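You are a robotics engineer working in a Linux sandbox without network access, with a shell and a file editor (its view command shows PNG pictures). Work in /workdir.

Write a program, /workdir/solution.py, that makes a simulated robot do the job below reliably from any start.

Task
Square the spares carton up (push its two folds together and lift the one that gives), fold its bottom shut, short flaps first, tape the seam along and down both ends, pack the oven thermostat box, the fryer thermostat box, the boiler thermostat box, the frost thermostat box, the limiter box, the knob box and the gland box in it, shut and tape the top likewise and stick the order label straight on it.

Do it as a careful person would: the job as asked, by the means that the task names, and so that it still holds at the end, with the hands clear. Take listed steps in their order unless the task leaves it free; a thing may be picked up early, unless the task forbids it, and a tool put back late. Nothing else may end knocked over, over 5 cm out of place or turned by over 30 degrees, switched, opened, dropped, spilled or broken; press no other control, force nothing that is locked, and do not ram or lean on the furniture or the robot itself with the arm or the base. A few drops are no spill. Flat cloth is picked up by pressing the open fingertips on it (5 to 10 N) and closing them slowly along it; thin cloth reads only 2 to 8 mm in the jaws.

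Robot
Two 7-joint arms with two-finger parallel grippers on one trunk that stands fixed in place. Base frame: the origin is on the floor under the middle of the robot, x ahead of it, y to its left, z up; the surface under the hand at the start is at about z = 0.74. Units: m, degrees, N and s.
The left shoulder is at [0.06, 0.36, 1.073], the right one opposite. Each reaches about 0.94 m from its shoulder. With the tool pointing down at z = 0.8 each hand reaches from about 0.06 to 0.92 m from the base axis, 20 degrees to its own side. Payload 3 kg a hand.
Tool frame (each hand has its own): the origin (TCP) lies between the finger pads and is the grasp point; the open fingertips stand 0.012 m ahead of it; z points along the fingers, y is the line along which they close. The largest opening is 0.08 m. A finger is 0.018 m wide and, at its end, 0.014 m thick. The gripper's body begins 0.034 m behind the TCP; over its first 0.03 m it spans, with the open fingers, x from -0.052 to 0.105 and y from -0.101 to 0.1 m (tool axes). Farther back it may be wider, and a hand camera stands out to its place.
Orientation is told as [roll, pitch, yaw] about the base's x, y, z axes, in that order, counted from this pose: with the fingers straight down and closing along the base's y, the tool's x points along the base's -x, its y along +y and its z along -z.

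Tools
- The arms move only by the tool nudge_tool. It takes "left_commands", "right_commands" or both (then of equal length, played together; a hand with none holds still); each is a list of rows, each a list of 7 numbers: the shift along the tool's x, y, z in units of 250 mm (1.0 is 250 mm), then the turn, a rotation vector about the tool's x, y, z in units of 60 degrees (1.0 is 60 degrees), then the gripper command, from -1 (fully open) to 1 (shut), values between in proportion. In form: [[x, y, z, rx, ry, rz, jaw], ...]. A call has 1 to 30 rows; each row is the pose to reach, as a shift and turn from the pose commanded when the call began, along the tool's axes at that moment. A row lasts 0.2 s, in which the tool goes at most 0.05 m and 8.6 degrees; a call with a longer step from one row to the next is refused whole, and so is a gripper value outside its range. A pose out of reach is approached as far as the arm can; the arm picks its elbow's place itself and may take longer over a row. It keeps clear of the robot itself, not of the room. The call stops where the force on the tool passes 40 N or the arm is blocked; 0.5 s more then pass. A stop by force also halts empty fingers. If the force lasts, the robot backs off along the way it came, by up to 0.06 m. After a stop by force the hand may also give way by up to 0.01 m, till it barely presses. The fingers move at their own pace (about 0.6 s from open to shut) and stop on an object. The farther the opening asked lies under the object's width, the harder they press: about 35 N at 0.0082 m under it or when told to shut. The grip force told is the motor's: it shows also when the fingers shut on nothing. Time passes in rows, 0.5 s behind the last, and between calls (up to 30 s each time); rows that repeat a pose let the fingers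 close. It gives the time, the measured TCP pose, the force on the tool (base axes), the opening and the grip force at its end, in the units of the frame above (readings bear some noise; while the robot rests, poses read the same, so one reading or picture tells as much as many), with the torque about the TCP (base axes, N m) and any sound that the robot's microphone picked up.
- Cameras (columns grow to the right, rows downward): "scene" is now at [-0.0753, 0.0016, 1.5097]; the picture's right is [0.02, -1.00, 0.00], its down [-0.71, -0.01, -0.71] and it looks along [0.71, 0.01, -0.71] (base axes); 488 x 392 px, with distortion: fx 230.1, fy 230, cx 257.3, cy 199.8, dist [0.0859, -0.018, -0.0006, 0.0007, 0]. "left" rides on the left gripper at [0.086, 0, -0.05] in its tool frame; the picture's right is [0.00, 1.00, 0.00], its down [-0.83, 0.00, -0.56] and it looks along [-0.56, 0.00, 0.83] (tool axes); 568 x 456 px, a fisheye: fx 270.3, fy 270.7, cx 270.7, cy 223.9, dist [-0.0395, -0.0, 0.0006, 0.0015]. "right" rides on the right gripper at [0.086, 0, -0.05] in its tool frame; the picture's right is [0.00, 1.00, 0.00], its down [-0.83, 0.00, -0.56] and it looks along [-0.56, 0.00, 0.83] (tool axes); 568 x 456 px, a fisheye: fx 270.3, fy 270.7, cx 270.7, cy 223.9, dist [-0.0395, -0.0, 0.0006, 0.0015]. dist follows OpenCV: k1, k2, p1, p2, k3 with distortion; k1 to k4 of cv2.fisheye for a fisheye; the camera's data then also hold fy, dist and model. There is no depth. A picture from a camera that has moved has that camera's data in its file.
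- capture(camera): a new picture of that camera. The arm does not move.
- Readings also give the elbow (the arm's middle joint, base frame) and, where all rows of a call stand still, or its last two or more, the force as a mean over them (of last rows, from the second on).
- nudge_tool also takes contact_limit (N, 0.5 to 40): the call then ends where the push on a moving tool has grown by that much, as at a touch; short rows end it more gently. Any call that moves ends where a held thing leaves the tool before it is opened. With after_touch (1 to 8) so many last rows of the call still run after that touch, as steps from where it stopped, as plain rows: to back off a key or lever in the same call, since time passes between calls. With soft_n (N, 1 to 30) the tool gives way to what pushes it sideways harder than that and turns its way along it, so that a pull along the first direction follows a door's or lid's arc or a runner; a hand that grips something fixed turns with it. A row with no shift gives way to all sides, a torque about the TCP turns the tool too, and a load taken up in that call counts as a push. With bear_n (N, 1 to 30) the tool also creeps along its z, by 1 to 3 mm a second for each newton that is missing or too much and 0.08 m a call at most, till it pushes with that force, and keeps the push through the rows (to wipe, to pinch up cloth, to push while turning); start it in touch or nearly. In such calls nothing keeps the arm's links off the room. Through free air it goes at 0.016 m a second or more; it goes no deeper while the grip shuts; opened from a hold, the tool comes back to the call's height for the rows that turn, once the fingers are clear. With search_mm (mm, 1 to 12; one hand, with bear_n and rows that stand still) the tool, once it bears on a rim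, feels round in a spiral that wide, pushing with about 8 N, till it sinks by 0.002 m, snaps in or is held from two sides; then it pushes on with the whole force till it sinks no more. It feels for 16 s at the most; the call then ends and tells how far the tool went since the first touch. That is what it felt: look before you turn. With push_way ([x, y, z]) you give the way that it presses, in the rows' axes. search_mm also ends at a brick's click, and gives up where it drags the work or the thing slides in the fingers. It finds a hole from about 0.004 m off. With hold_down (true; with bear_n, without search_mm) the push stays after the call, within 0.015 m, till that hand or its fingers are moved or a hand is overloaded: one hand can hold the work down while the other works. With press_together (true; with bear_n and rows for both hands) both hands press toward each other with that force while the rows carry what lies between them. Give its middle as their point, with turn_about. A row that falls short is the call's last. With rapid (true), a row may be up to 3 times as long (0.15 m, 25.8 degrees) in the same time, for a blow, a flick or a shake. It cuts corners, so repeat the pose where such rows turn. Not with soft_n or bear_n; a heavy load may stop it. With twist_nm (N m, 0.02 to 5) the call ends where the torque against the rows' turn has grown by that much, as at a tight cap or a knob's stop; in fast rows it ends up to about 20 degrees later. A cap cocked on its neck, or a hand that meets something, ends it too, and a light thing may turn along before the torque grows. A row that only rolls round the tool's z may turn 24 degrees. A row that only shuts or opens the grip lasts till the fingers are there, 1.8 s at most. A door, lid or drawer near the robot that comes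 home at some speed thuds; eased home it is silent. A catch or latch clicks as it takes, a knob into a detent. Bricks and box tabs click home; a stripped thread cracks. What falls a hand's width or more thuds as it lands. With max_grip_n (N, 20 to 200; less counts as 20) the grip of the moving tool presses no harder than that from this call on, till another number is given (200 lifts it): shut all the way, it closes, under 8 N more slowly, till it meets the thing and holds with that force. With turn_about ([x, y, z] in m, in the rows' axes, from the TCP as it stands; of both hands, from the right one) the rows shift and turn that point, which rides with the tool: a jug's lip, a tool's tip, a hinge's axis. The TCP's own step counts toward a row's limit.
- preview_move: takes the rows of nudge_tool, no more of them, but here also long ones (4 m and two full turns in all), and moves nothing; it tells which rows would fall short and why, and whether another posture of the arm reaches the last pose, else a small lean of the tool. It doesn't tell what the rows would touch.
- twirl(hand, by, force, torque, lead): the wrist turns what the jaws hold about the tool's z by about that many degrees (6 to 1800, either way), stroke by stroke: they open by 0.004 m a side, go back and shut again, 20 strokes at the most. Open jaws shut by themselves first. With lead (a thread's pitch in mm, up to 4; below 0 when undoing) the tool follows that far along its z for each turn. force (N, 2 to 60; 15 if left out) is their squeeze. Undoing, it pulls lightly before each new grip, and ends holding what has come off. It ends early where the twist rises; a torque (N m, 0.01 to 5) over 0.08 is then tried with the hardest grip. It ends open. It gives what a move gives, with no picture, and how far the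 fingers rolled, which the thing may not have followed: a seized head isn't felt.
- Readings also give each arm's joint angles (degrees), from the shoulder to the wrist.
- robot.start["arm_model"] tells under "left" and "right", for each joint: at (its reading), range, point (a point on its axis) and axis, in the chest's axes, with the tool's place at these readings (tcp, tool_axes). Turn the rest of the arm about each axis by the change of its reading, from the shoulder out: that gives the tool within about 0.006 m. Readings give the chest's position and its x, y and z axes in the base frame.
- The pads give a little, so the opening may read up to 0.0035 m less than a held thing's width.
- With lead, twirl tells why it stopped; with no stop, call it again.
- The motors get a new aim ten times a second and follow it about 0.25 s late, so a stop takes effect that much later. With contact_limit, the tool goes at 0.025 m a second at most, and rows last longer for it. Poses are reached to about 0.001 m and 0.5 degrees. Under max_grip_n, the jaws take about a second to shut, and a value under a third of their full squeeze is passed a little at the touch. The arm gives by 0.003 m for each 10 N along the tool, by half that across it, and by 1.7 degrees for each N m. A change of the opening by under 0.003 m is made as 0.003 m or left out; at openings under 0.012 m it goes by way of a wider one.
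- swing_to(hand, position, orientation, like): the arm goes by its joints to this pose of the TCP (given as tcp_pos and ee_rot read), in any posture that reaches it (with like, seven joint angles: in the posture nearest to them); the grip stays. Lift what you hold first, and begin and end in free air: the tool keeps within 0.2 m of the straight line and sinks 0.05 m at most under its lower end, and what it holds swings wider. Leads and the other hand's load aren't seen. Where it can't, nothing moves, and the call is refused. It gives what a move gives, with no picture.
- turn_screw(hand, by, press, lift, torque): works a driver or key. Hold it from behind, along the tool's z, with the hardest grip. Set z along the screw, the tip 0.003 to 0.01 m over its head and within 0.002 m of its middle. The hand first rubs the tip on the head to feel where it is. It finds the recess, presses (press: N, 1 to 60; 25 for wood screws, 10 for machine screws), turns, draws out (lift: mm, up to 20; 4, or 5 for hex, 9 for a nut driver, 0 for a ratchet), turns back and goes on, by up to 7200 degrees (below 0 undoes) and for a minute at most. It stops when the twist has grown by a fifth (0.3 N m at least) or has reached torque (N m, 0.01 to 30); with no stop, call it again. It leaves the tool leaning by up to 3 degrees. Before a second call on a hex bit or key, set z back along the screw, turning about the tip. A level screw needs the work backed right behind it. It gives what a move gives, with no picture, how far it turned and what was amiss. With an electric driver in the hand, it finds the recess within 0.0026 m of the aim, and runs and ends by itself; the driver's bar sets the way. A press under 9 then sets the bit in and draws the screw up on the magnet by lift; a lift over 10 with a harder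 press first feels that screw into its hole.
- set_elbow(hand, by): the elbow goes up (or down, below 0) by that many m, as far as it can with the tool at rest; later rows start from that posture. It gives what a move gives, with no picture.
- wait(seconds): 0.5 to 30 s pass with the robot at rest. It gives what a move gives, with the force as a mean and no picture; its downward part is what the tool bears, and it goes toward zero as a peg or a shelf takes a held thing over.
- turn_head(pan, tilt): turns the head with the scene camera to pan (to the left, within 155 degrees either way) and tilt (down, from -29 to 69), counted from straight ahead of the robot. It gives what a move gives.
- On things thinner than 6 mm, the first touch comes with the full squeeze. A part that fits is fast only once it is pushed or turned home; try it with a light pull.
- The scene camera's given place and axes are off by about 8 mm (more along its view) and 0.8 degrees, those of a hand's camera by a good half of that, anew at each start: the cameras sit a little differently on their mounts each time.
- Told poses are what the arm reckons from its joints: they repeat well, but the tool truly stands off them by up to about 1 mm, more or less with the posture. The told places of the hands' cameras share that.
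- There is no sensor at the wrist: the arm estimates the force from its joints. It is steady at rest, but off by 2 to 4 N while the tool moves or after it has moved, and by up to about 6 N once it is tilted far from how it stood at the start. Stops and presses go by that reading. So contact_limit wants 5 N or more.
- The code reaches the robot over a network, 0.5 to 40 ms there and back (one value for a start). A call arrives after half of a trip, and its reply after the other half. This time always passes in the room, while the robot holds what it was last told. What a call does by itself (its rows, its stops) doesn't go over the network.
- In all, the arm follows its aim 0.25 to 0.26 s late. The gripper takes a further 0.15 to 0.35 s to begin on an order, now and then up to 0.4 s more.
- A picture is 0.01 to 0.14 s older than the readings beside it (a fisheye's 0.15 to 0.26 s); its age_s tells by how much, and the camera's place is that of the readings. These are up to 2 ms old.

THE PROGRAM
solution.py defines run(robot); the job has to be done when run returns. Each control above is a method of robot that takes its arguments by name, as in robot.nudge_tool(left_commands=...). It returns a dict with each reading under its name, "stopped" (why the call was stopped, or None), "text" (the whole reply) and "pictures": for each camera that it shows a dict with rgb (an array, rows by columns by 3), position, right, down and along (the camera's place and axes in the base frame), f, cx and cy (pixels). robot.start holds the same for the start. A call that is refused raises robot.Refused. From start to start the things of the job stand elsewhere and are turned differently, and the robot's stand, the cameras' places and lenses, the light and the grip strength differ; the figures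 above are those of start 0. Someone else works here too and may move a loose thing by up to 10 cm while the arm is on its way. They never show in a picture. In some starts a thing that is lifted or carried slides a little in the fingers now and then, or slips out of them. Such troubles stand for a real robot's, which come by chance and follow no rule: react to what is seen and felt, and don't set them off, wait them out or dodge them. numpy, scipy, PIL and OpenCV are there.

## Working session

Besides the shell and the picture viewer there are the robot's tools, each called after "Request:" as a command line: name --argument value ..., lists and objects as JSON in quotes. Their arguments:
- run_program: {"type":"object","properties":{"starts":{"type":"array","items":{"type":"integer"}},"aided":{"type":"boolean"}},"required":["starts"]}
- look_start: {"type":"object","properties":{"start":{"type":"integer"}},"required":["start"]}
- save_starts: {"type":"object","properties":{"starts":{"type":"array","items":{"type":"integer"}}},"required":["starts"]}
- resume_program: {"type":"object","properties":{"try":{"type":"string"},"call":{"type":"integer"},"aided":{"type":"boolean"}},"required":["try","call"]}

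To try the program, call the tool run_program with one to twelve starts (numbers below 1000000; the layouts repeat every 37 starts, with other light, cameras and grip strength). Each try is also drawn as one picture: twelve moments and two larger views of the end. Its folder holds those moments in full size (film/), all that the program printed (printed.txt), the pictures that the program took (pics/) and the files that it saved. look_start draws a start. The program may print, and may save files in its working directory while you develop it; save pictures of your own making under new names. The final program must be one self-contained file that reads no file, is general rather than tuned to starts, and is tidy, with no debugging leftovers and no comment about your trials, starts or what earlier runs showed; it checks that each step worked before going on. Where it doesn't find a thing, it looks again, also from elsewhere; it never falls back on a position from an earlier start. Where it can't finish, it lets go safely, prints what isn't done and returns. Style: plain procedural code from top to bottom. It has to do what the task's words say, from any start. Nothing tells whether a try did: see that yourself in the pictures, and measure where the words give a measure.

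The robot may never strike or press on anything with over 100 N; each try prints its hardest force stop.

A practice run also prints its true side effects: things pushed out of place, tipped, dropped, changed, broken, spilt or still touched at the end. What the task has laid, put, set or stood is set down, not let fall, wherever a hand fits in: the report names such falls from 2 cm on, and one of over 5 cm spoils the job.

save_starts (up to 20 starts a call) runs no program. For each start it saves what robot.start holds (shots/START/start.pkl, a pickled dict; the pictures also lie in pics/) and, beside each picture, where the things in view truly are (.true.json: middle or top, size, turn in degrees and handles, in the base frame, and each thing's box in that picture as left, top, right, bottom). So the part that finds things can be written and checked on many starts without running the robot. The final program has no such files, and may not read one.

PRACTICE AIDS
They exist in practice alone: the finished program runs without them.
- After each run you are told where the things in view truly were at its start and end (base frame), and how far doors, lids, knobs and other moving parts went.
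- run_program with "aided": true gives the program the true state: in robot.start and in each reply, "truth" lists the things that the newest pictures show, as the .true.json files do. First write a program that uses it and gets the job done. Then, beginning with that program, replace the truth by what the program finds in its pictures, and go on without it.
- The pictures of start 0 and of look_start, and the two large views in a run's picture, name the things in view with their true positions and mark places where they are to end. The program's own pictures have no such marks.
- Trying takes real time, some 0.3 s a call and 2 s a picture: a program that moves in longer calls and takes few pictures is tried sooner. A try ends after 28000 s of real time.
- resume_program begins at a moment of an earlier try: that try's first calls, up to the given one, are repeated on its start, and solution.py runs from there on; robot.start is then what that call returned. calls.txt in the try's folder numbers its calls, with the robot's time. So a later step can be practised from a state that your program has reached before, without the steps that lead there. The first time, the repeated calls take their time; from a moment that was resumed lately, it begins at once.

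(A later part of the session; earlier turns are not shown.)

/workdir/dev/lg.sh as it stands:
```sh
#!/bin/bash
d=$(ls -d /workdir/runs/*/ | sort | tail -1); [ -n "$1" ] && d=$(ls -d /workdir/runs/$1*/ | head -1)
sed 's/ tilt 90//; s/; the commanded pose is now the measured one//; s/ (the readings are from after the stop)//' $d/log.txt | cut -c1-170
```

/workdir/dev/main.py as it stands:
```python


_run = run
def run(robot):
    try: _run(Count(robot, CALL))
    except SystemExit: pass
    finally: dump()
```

Request:
run_program --starts '[14]' --aided true

```text
start 14: the program ran to its end; ended at 805 s after 427 calls; force stops 0; side effects: none; picture: runs/092_start14/film.png
truly, at the start (base frame, m): oven thermostat box middle [0.564, 0.254, 0.76], turned 146.0 degrees; spares carton inside top [0.64, 0.07, 0.828], turned -90.0 degrees; fryer thermostat box middle [0.869, 0.447, 0.76], turned 91.0 degrees; boiler thermostat box middle [0.886, 0.128, 0.76], turned 83.0 degrees; frost thermostat box middle [0.685, 0.262, 0.76], turned -78.0 degrees; limiter box middle [0.577, 0.44, 0.758], turned -25.0 degrees; knob box middle [0.729, 0.347, 0.761], turned 171.0 degrees; gland box middle [0.846, 0.286, 0.755], turned 10.0 degrees; order label middle [0.725, -0.485, 0.815], turned -90.0 degrees; spares carton back bottom flap middle [0.591, -0.1, 0.752], turned to 0.0 degrees (shut 90.0, open 0.0); spares carton back wall middle [0.685, -0.1, 0.752], turned to 178.0 degrees (shut 90.0, open 0.0); spares carton back top flap middle [0.779, -0.1, 0.752], turned to 0.0 degrees (shut 90.0, open 0.0); red tape gun middle [0.704, -0.325, 0.769], turned 0.0 degrees; spares carton front bottom flap middle [0.591, 0.07, 0.742], turned to 0.0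 degrees (shut 90.0, open 0.0); spares carton left bottom flap middle [0.595, 0.105, 0.749], turned to 0.0 degrees (shut 90.0, open 0.0); spares carton left wall middle [0.685, 0.105, 0.749], turned to 2.0 degrees (shut 90.0, open 0.0)
truly, at the end (base frame, m): spares carton middle [0.627, 0.077, 0.792], turned -2.0 degrees; knob box middle [0.636, -0.043, 0.806], turned -178.0 degrees; gland box middle [0.641, 0.025, 0.801], turned 178.0 degrees; order label middle [0.725, -0.485, 0.815], turned -90.0 degrees; spares carton front top flap middle [0.626, 0.048, 0.875], turned to 42.2 degrees (shut 90.0, open 0.0); spares carton right top flap middle [0.703, -0.012, 0.842], turned to 86.6 degrees (shut 90.0, open 0.0); spares carton left top flap middle [0.546, -0.007, 0.842], turned to 86.7 degrees (shut 90.0, open 0.0); label feeder middle [0.751, -0.485, 0.777], turned -90.0 degrees; spares carton right wall middle [0.746, -0.013, 0.792], turned to 89.9 degrees (shut 90.0, open 0.0); spares carton left wall middle [0.503, -0.006, 0.792], turned to 89.9 degrees (shut 90.0, open 0.0); spares carton back top flap middle [0.623, -0.072, 0.879], turned to 34.7 degrees (shut 90.0, open 0.0)
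truly, parts that move: spares carton back bottom flap turns from 90 (shut) to 0 (open) degrees: 0 at the start, 0 to 90.3 on the way, 90 at the end; spares carton back wall turns from 90 (shut) to 0 (open) degrees: 178 at the start, 45 to 178 on the way, 90.1 at the end; spares carton back top flap turns from 90 (shut) to 0 (open) degrees: 0 at the start, -24.6 to 90.3 on the way, 34.7 at the end; spares carton front bottom flap turns from 90 (shut) to 0 (open) degrees: 0 at the start, 0 to 90.3 on the way, 90 at the end; spares carton left bottom flap turns from 90 (shut) to 0 (open) degrees: 0 at the start, 0 to 99.4 on the way, 89.9 at the end; spares carton left wall turns from 90 (shut) to 0 (open) degrees: 2 at the start, 2 to 135 on the way, 89.9 at the end; spares carton left top flap turns from 90 (shut) to 0 (open) degrees: 0 at the start, 0 to 99.3 on the way, 86.7 at the end; spares carton front top flap turns from 90 (shut) to 0 (open) degrees: 0 at the start, -25.2 to 90.3 on the way, 42.2 at the end
tape_seam: stopped in row 1 (right hand): the held thing left the tool; the commanded pose is now the measured one
take_gun: the tape gun is not to be seen
take_gun: the tape gun is not to be seen
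```

```bash
cd /workdir/dev; ./lg.sh
```

```text
== 0 find the things call 0 t 0
   settle left [   4.   43.   38.   65.  -25.   79. -141.] [  28.   38.    0.   66.   -0.   76. -152.]
   settle left [ 19. -37. -32. 144. -20.  70.  -1.] [-18. -31.  -0. 145.   0.  66. -18.]
   cameras 0.99 [-6 0 -4 -0 -5 -3] [-4 -0 -5 -11 -2 6] [0 -1 4 4 2 3]
   flat [685 -16] -90.1 err [0 -1] -0.1
   gun [663 -342] 0.0 1.00 err [1 0] 0.0
   label [725 -486] -0.2 1.00 err [-0 -1] -0.2
== 1 square the carton up call 33 t 56
   move boiler thermostat (('left', -90, 28, 0, 0.018, 0), '[700 480 0]', 0)
   gripped boiler thermostat 0.051 72.1
   settle left [ -55.   35.   46.   94.    4.   67. -104.] [ -18.   27.    0.   93.   28.   72. -119.]
   move fryer thermostat (('left', -90, 15, 0, 0.018, 0), '[600 560 0]', 0)
   gripped fryer thermostat 0.051 101.0
   folds 0.62 [-1 3] 0.4
   strain 0.0072
   elbow left None qL[ -14  33  28 112  26  36 -102] qR[ -7 29 19 113 21 37 -97] [0 -0 0]
   elbow left None qL[ -15  32  29 111  47  43 -117] qR[ -15  29  27 112  38  42 -110] [-0 -0 -0]
   elbow right None qL[ -15  32  29 111  47  43 -117] qR[  2  27  8 111  49  47 -116] [0 0 -1]
   elbow left None qL[ -14  35  30 107  66  51 -129] qR[ -4  30  16 108  68  56 -129] [-0 -1 -1]
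   carton [-1 1] 86.5 sk13 0.94 err [-1 -1] -0.5
== 2 fold the bottom shut call 91 t 175
   carton [-1 1] 86.5 sk13 0.93 err [-1 -1] -0.5
   shorts [0.1  0.04]
   carton [-1 1] 86.2 sk-0 0.94 err [-0 -1] -0.8
   shorts [0.08 0.03]
   flaps [2. 2.] {'lbf': 48, 'rbf': 48}
   carton [9 -1] 85.4 sk-0 0.91 err [-1 -1] -0.6
   shorts [1.74 2.11]
   flaps [41.  2.] {'rbf': 86, 'lbf': 87}
   carton [-0 0] 85.1 sk-0 0.94 err [-0 -1] 0.1
   shorts [1.69 2.09]
   flaps [40. 43.] {'lbf': 87, 'rbf': 87}
== 3 tape the bottom call 120 t 239
   carton [0 0] 85.4 sk0 0.93 err [0 -1] 0.4
   turned F [1 0 -2] [-1 -2 -2] lag [1 -0 -0] [0 0 -0] th=90 lbf=86 rbf=86 fbf=41 bbf=41 [634 -10 921] 0.0
   carton [-2 -1] -0.4 sk-0 1.00 err [-1 -1] -0.4
   gun [663 -342] 0.2 1.00 err [1 0] 0.2
   aside 0.0
   gun gripped [-41 17 1] 0.0 0 0.022
   force 29.6
   gun start [-41 17 1] -11.0 89 0.022
   settle left [  5.  13.  36. 108.  -8.  62.  43.] [ 38.  11.   0. 108.   0.  62.  37.]
   [154. -54.] [3. 0.] 0.022 [ 0.2 -0.3  0.1] 
   [116. -54.] [3. 0.] 0.0227 [-2.3  1.  -1.7] 
   [116.  -8.] [3. 0.] 0.0228 [-1.4  0.7 -0.8] rip, rip
   [54.  8.] [10.  0.] 0.022 [ 0.5  0.6 -4.8] rip, rip, rip
   [-116.    8.] [10.  0.] 0.022 [ 0.3  0.8 -5. ] rip, rip, rip
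   [-142.    1.] [96.  0.] 0.022 [ 0.6  0.6 -0.5] 
   [-142.   -6.] [96.  0.] 0.022 [ 0.5  0.4 -0.4] 
   [-138.   -6.] [96.  0.] 0.022 [ 0.7  0.1 -0.3] 
   [-136.   -6.] [96.  0.] 0.022 [ 0.5 -0.1 -0.2] rip
   [-134.   -6.] [96.  0.] 0.022 [ 2.  -0.  -0.4] 
   [-134.  -51.] [96.  0.] 0.022 [2.2 0.4 0.2] rip
   [-136.  -53.] [62.  0.] 0.0221 [ 0.9  0.3 -0.7] 
   [-136.  -54.] [48.  0.] 0.0221 [ 0.4  0.3 -0.2] 
   [-136.  -54.] [44.  0.] 0.0221 [ 0.4  0.4 -0.8] 
   [-136.  -55.] [40.  0.] 0.0221 [1.  0.2 0.1] snap
   [-184.  -55.] [40.  0.] 0.0221 [-0.1  0.2 -0.5] 
   [-169.   30.] [8. 0.] 0.022 [ 0.3  0.4 -0.6] 
   taped F [-0 1 -3] [-1 -2 -6] lag [0 -0 0] [-0 1 -0] th=90 lbf=90 rbf=90 fbf=90 bbf=90 [634 -97 876] 0.0
   gun back [-42 18 1] 0.0 0 0.022
   carton [-1 -1] -0.3 sk-0 1.00 err [-1 -1] -0.3
   seam 1.0 [array([0.79, 0.82, 0.54], dtype=float32), array([0.79, 0.81, 0.54], dtype=float32)]
== 4 turn the carton over call 181 t 363
   carton [-1 -1] -0.2 sk-0 1.00 err [-1 -1] -0.2
   flipped F [-0 -0 -2] [-1 -2 -3] lag [-0 0 -1] [0 -0 -1] th=90 ltf=0 rtf=-0 ftf=1 btf=1 [637 -97 792] 180.0
   carton [1 -1] -0.3 sk-0 0.97 err [-1 -1] -0.3
== 5 pack the boxes call 205 t 415
   carton [1 -1] -0.6 sk-0 0.96 err [0 -1] -0.6
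   turned F [1 -0 -3] [-1 -1 -3] lag [-0 -1 0] [-0 -1 -0] th=90 ltf=0 rtf=-0 ftf=-9 btf=-9 [720 -9 792] -90.0
   settle left [-47.  30.  36. 112.  58.  81.  47.] [-16.  25.   0. 110.  70.  92.  42.]
   carton [-1 -0] 90.2 sk0 0.94 err [1 -1] 0.2
   gripped oven thermostat 0.0508 461.1
   carton [-3 0] 90.8 sk0 0.87 err [-1 -0] 0.8
   set 0.0508 0.0047 False
   gripped fryer thermostat 0.0508 491.8
   carton [-3 -2] 90.9 sk0 0.84 err [-1 1] -0.1
   set 0.0508 -0.001 True
   gripped boiler thermostat 0.0508 521.6
   carton [-3 -2] 91.0 sk0 0.87 err [-1 1] -0.0
   settle left [27. 32.  7. 84. -4. 64. 35.] [ 18.  33.  18.  84. -11.  65.  39.]
   set 0.0508 0.0 True
   gripped frost thermostat 0.0508 549.0
   carton [-3 -2] 90.9 sk0 0.87 err [-1 0] -0.1
   settle left [   2.   28.   38.   97.  -19.   61. -133.] [  15.   25.   23.   98.  -11.   60. -138.]
   set 0.0508 -0.001 False
   ove[47 66 767]88/0 fry[-42 69 767]91/0 boi[43 -14 766]90/4 fro[-41 -16 766]92/4
   gripped limiter 0.0448 580.5
   carton [-3 -2] 90.9 sk0 0.87 err [-1 0] -0.1
   settle left [ 30.  42.   9.  66. -29.  92.  44.] [ 21.  45.  24.  65. -38.  95.  47.]
   set 0.0448 -0.0014 False
   settle left [-35.  32.  44.  94. -24.  64. -84.] [  1.  25.   0.  95.   0.  60. -98.]
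   gripped knob 0.0466 611.8
   carton [-3 -2] 90.9 sk-0 0.87 err [-1 0] -0.1
   set 0.0466 -0.0013 False
   gripped gland 0.0448 639.1
   carton [-3 -2] 90.9 sk-0 0.87 err [-1 1] -0.1
   settle left [36. 32. -5. 84.  3. 64. 31.] [  9.  35.  29.  84. -18.  66.  42.]
   set 0.0448 -0.0005 False
   ove[47 63 767]90/0 fry[-42 69 767]91/0 boi[43 -14 766]90/4 fro[-41 -16 766]92/4 lim[36 58 805]91/0 kno[-30 -16 807]91/4 gla[37 -15 801]91/4
== 6 fold the top shut call 342 t 657
   settle left [-48.  30.  36. 112.  58.  80.  47.] [-16.  25.   0. 110.  70.  92.  42.]
   carton [-2 -3] 90.6 sk0 0.89 err [-0 -1] -0.4
   shorts [0.14 0.04]
   flaps [-9. -8.] {'rtf': 0, 'ltf': 0, 'btf': -9, 'ftf': -9}
   carton [10 -3] 90.0 sk0 0.89 err [-0 -1] -0.0
   shorts [0.79 1.63]
   flaps [41. -7.] {'rtf': 87, 'ltf': 86, 'btf': 42, 'ftf': -9}
   carton [9 -3] 90.0 sk0 0.84 err [0 -1] -0.0
   shorts [1.26 1.82]
   flaps [33. 42.] {'rtf': 87, 'ltf': 87, 'btf': 35, 'ftf': 43}
== 7 tape the top call 366 t 715
   carton [9 -3] 90.0 sk0 0.87 err [0 -1] 0.0
   turned F [1 1 -3] [-0 -1 -3] lag [0 -0 -1] [0 0 -0] th=90 ltf=87 rtf=87 ftf=42 btf=35 [635 77 792] -1.0
   carton [-1 -1] -0.9 sk-0 0.98 err [0 -1] 0.1
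   gun [663 -342] 0.4 0.99 err [2 -1] 0.4
   aside 0.0
   gun gripped [-41 18 1] 0.0 0 0.022
   force 28.7
tape_seam: stopped in row 1 (right hand): the held thing left the tool
   TROUBLE call 389 t 757 ['tape_seam:1432', 'tape:1261', 'go:162'] qL[-19 25  3 110 69 92 43] qR[ 5 51 16 62 66 63 72]
   carton [-11 -1] -2.0 sk-0 0.99 err [-0 -1] 0.0
take_gun: the tape gun is not to be seen
   TROUBLE call 409 t 782 ['take_gun:1205'] qL[-19 25  3 110 69 92 43] qR[-10 -9 -6 119 -1 70 -35]
take_gun: the tape gun is not to be seen
   TROUBLE call 426 t 805 ['take_gun:1205'] qL[-21 26  2 108 67 94 43] qR[ -6 -9 -10 119 -1 70 -35]
```

```bash
cd /workdir/dev; ls; wc -l core.py vision.py see.py job.py pack.py gun.py label.py steps.py aid.py main.py; cat core.py
```

```text
aid.py
c1.py
cam.py
core.py
cs.py
data.py
gl.py
gun.py
job.py
label.py
lg.sh
lv.py
m.py
main.py
mk.sh
mont.py
offl.py
old
p2.py
pack.py
pr.sh
see.py
steps.py
t_box.py
t_fl.py
t_flat.py
t_gun.py
t_j.py
t_st.py
vision.py
vt.py
  265 core.py
  172 vision.py
  165 see.py
  244 job.py
  227 pack.py
  133 gun.py
   63 label.py
  142 steps.py
   98 aid.py
    7 main.py
 1516 total
from collections import namedtuple
from contextlib import suppress
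from itertools import islice, product
from types import SimpleNamespace

import cv2
import numpy as np
from scipy.ndimage import correlate1d
from scipy.optimize import least_squares
from scipy.spatial.transform import Rotation as Rot

X, Y, Z = np.eye(3)
DOWN = np.diag([-1.0, 1.0, -1.0])  # tool axes with the fingers down, closing along y
SIDE = {'left': 1, 'right': -1}
TABLE, ABOVE = 0.74, 1.0  # heights of the table and for carrying

LONG, WIDE, CARD, FLAP = 0.120, 0.085, 0.004, 0.085  # the carton: half its inside length and width, thickness, length of a flap
BOTTOM_UP, TOP_UP = 0.929, 0.845  # height of its shut upper face, either way up
LABEL_Z = 0.815  # height of the label on its feeder
BOXES = {'oven thermostat': ('red', 0.052, 0.074, 0.040), 'fryer thermostat': ('yellow', 0.052, 0.074, 0.040),
         'boiler thermostat': ('blue', 0.052, 0.074, 0.040), 'frost thermostat': ('green', 0.052, 0.074, 0.040),
         'limiter': ('orange', 0.046, 0.060, 0.036), 'knob': ('white', 0.048, 0.050, 0.042), 'gland': ('purple', 0.046, 0.060, 0.030)}
Block = namedtuple('Block', 'centre yaw size')  # stands on the table; size[0] lies along yaw


class Trouble(Exception):
    """A step did not work."""


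class S:
    """What the robot last told and was last told, and where the things of the job were last seen."""
    robot = reply = None
    aim, jaw, mounts, heard = {}, {}, {}, ''
    flat = spot = centre = yaw = top = gun = label = None
    boxes, piles, slid = {}, [], np.zeros(3)


# ---------------------------------------------------------------- geometry

def A(*v):
    return np.array(v, float)


def unit(v):
    return np.asarray(v, float) / np.linalg.norm(v)


def sin(deg):
    return np.sin(np.radians(deg))


def cos(deg):
    return np.cos(np.radians(deg))


def way(azimuth):
    return A(cos(azimuth), sin(azimuth), 0)


def azimuth(v):
    return np.degrees(np.arctan2(v[1], v[0]))


def near(angle, ref, period=360):
    """The equivalent of angle that lies nearest to ref."""
    return ref + (angle - ref + period / 2) % period - period / 2


def rot(axis, deg):
    return Rot.from_rotvec(unit(axis) * np.radians(deg)).as_matrix()


def at(p, z):
    return A(p[0], p[1], z)


def upright(yaw):
    """Tool axes with the fingers straight down; the camera looks toward this azimuth."""
    return rot(Z, yaw) @ DOWN


def leaning(inward, lean):
    """Tool axes with the fingers lean degrees from straight down toward inward, camera on top."""
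    z, x = inward * sin(lean) - Z * cos(lean), inward * cos(lean) + Z * sin(lean)
    return np.column_stack([x, np.cross(z, x), z])


def touching(point, R, across=0.009, along=0.0):
    """The pose that puts an edge or corner of the fingertips on point."""
    return point - R @ A(across, along, 0.012), R


def split(hand, R):
    """Tilt (a rotation vector) and twist (degrees, within the wrist's range) of a hand."""
    axis = np.cross(-Z, R[:, 2])
    size = np.linalg.norm(axis)
    tilt = axis / size * np.arctan2(size, -R[2, 2]) if size > 1e-9 else np.zeros(3)
    twist = azimuth((Rot.from_rotvec(-tilt).as_matrix() @ R @ DOWN)[:, 0])
    return tilt, near(twist, -SIDE[hand] * (55 if R[2, 2] < -0.52 else 20))


# ---------------------------------------------------------------- arms

def pose(hand):
    turn = Rot.from_euler('xyz', S.reply[hand + '_ee_rot'], degrees=True).as_matrix()
    return A(*S.reply[hand + '_tcp_pos']), turn @ DOWN


def lag(hand):
    """How far the tool is held back from where it was sent."""
    return S.aim[hand][0] - pose(hand)[0]


def opening(hand):
    return S.reply[hand + '_opening']


def begin(robot):
    S.robot, S.reply = robot, robot.start
    for hand in SIDE:
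        S.aim[hand], S.jaw[hand] = pose(hand), opening(hand)
    S.mounts, S.boxes, S.piles, S.slid, S.top = {}, {}, [], np.zeros(3), None


def play(paths, jaws=None, **options):
    """Run a list of poses (and an opening, or a list of them) per hand."""
    count = len(next(iter(paths.values())))
    widths = {hand: np.broadcast_to((jaws or {}).get(hand, S.jaw[hand]), count) for hand in paths}
    wide = any(Rot.from_matrix(S.aim[hand][1].T @ R).magnitude() > 2.6 for hand in paths for _, R in paths[hand])
    size = 20 if wide else 30
    for first in range(0, count, size):
        part, rows = slice(first, first + size), {}
        for hand, path in paths.items():
            p0, R0 = S.aim[hand]
            rows[hand + '_commands'] = [
                [*(R0.T @ (p - p0) / 0.25).tolist(), *(Rot.from_matrix(R0.T @ R).as_rotvec(degrees=True) / 60).tolist(),
                 float(np.clip(1 - width / 0.04, -1, 1))] for (p, R), width in zip(path[part], widths[hand][part])]
            S.jaw[hand] = widths[hand][part][-1]
        S.reply = S.robot.nudge_tool(**rows, **options)
        lines = S.reply['text'].split('\n')
        S.heard += ''.join(line for line in lines if line.startswith('heard'))
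        halt = S.reply['stopped'] or ('a pose is out of reach' if 'hand out of reach' in S.reply['text'] else None)
        for hand, path in paths.items():
            S.aim[hand] = pose(hand) if halt else path[part][-1]
        need(not halt, halt)


def go(step=0.04, turn=8, jaws=None, hold=0, options=None, **targets):
    """Move one or both hands through a pose or a list of poses, by step m and turn degrees a row."""
    targets = {hand: t if isinstance(t, list) else [t] for hand, t in targets.items()}
    paths = {hand: [S.aim[hand]] for hand in targets}
    for leg in zip(*targets.values()):
        legs, rows = {}, 1
        for hand, (p1, R1) in zip(targets, leg):
            p0, R0 = paths[hand][-1]
            (t0, w0), (t1, w1) = split(hand, R0), split(hand, R1)
            legs[hand] = np.r_[p0, t0, w0], np.r_[p1, t1, w1]
            rows = max(rows, np.linalg.norm(p1 - p0) / step, (np.degrees(np.linalg.norm(t1 - t0)) + abs(w1 - w0)) / turn)
        for hand, (a, b) in legs.items():
            for v in np.linspace(a, b, int(np.ceil(rows - 1e-6)) + 1)[1:]:
                paths[hand].append((v[:3], Rot.from_rotvec(v[3:6]).as_matrix() @ upright(v[6])))
    play({hand: path[1:] + path[-1:] * hold for hand, path in paths.items()}, jaws, **(options or {}))


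def both(poses, jaw=None, **how):
    """Move both hands through poses(hand)."""
    go(left=poses('left'), right=poses('right'), jaws=None if jaw is None else dict.fromkeys(SIDE, jaw), **how)


def shifted(hand, by):
    return S.aim[hand][0] + by, S.aim[hand][1]


def shift(hand, by, **how):
    go(**{hand: shifted(hand, by)}, **how)


def grip(hand, width, rows=3, **options):
    play({hand: [S.aim[hand]] * rows}, {hand: width}, **options)


def need(fact, otherwise):
    if not fact:
        raise Trouble(otherwise)


def reach(hand, joints):
    """The tool's pose at these joint angles."""
    model = S.robot.start['arm_model'][hand]
    turns = Rot.from_rotvec(np.radians(joints - A(*model['at']))[:, None] * np.array(model['axis'])).as_matrix()
    R, p = np.eye(3), np.zeros(3)
    for turn, point in zip(turns, np.array(model['point'])):
        R, p = R @ turn, p + R @ (point - turn @ point)
    return R @ model['tcp'] + p + S.robot.start['chest position'], R @ np.array(model['tool_axes']).T


def posture(hand, p, R, swivel=0):
    """Joint angles for a pose with the elbow up and clear of the joints' ends, or None."""
    low, high = np.array(S.robot.start['arm_model'][hand]['range']).T
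    side, (tilt, twist) = SIDE[hand], split(hand, R)
    bearing = -side * azimuth(p - A(0.06, side * 0.36, 0))
    guess = A(bearing, 25, 0, 110, -side * np.degrees(tilt[0]), 55, bearing + side * twist)

    def error(q):
        p1, R1 = reach(hand, q)
        cramped = np.maximum(0, 20 - np.minimum(q - low, high - q))
        return np.r_[1000 * (p - p1), 300 * Rot.from_matrix(R @ R1.T).as_rotvec(), 0.01 * (q[2] - swivel), 0.03 * cramped]

    found = least_squares(error, np.clip(guess, low + 4, high - 4), bounds=(low + 3, high - 3), max_nfev=40)
    return found.x if np.linalg.norm(found.fun[:6]) < 1 else None


def settle(hand, swivel=0):
    """Bring the arm back to its usual posture if its elbow has wandered, or swing the elbow out by swivel degrees."""
    p, R = S.aim[hand]
    joints = posture(hand, p, R, swivel)
    if joints is not None and np.abs(joints - S.reply[hand + '_joint angles']).max() > (10 if swivel else 35):
        print('   settle', hand, np.round(S.reply[hand + '_joint angles']), np.round(joints))  #DEV
        S.reply = S.robot.swing_to(hand=hand, position=p.tolist(), like=joints.tolist(),
                                   orientation=Rot.from_matrix(R @ DOWN).as_euler('xyz', degrees=True).tolist())
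        S.aim[hand] = pose(hand) if S.reply['stopped'] else (p, R)


def elbows_up(*hands):
    """Leaning a hand swings its elbow out until forearm and hand line up; this brings it back with the tool at rest."""
    for hand in hands or SIDE:
        if abs(S.reply[hand + '_joint angles'][2]) > 25:
            S.reply = S.robot.set_elbow(hand=hand, by=0.3)
            print('   elbow', hand, S.reply['stopped'], qq(), mm(lag(hand)))  #DEV


def over(hand, p, R, width=None, swivel=0, height=ABOVE):
    """Rise, cross over to above p or as near as the arm reaches, and turn the hand on the way."""
    here, turned = S.aim[hand]
    shoulder = A(0.06, 0.36 * SIDE[hand], 0)

    def drawn_in(q):
        arm = at(q, 0) - shoulder
        return at(shoulder + arm * min(1, 0.74 / np.linalg.norm(arm)), height)

    go(**{hand: [(at(here, max(here[2], 0.88)), turned), (drawn_in(here), turned), (drawn_in(p), R)]}, jaws={hand: width} if width else None)
    settle(hand, swivel)


def park():
    both(lambda hand: [(at(S.aim[hand][0], 1.1), S.aim[hand][1]), (A(0.42, 0.48 * SIDE[hand], 1.1), DOWN)], jaw=0.08)
    for hand in SIDE:
        settle(hand)


def inward(hand, line=Y):
    """The direction along line that leads from this hand's side to the middle."""
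    return -SIDE[hand] * line * np.sign(line[1])


def stand_back(aside=0.0):
    """Both hands rise and go to the sides of the working spot, looking at it."""
    def path(hand):
        p, R = S.aim[hand]
        rest, high = at(S.spot + aside, 1.0) - 0.33 * inward(hand), max(p[2], 1.0)
        return [(at(p, high), R), (at(rest, high), leaning(inward(hand), 78)), (rest, leaning(inward(hand), 78))]

    both(path, jaw=0.08, hold=1)
    for hand in SIDE:
        settle(hand)
```

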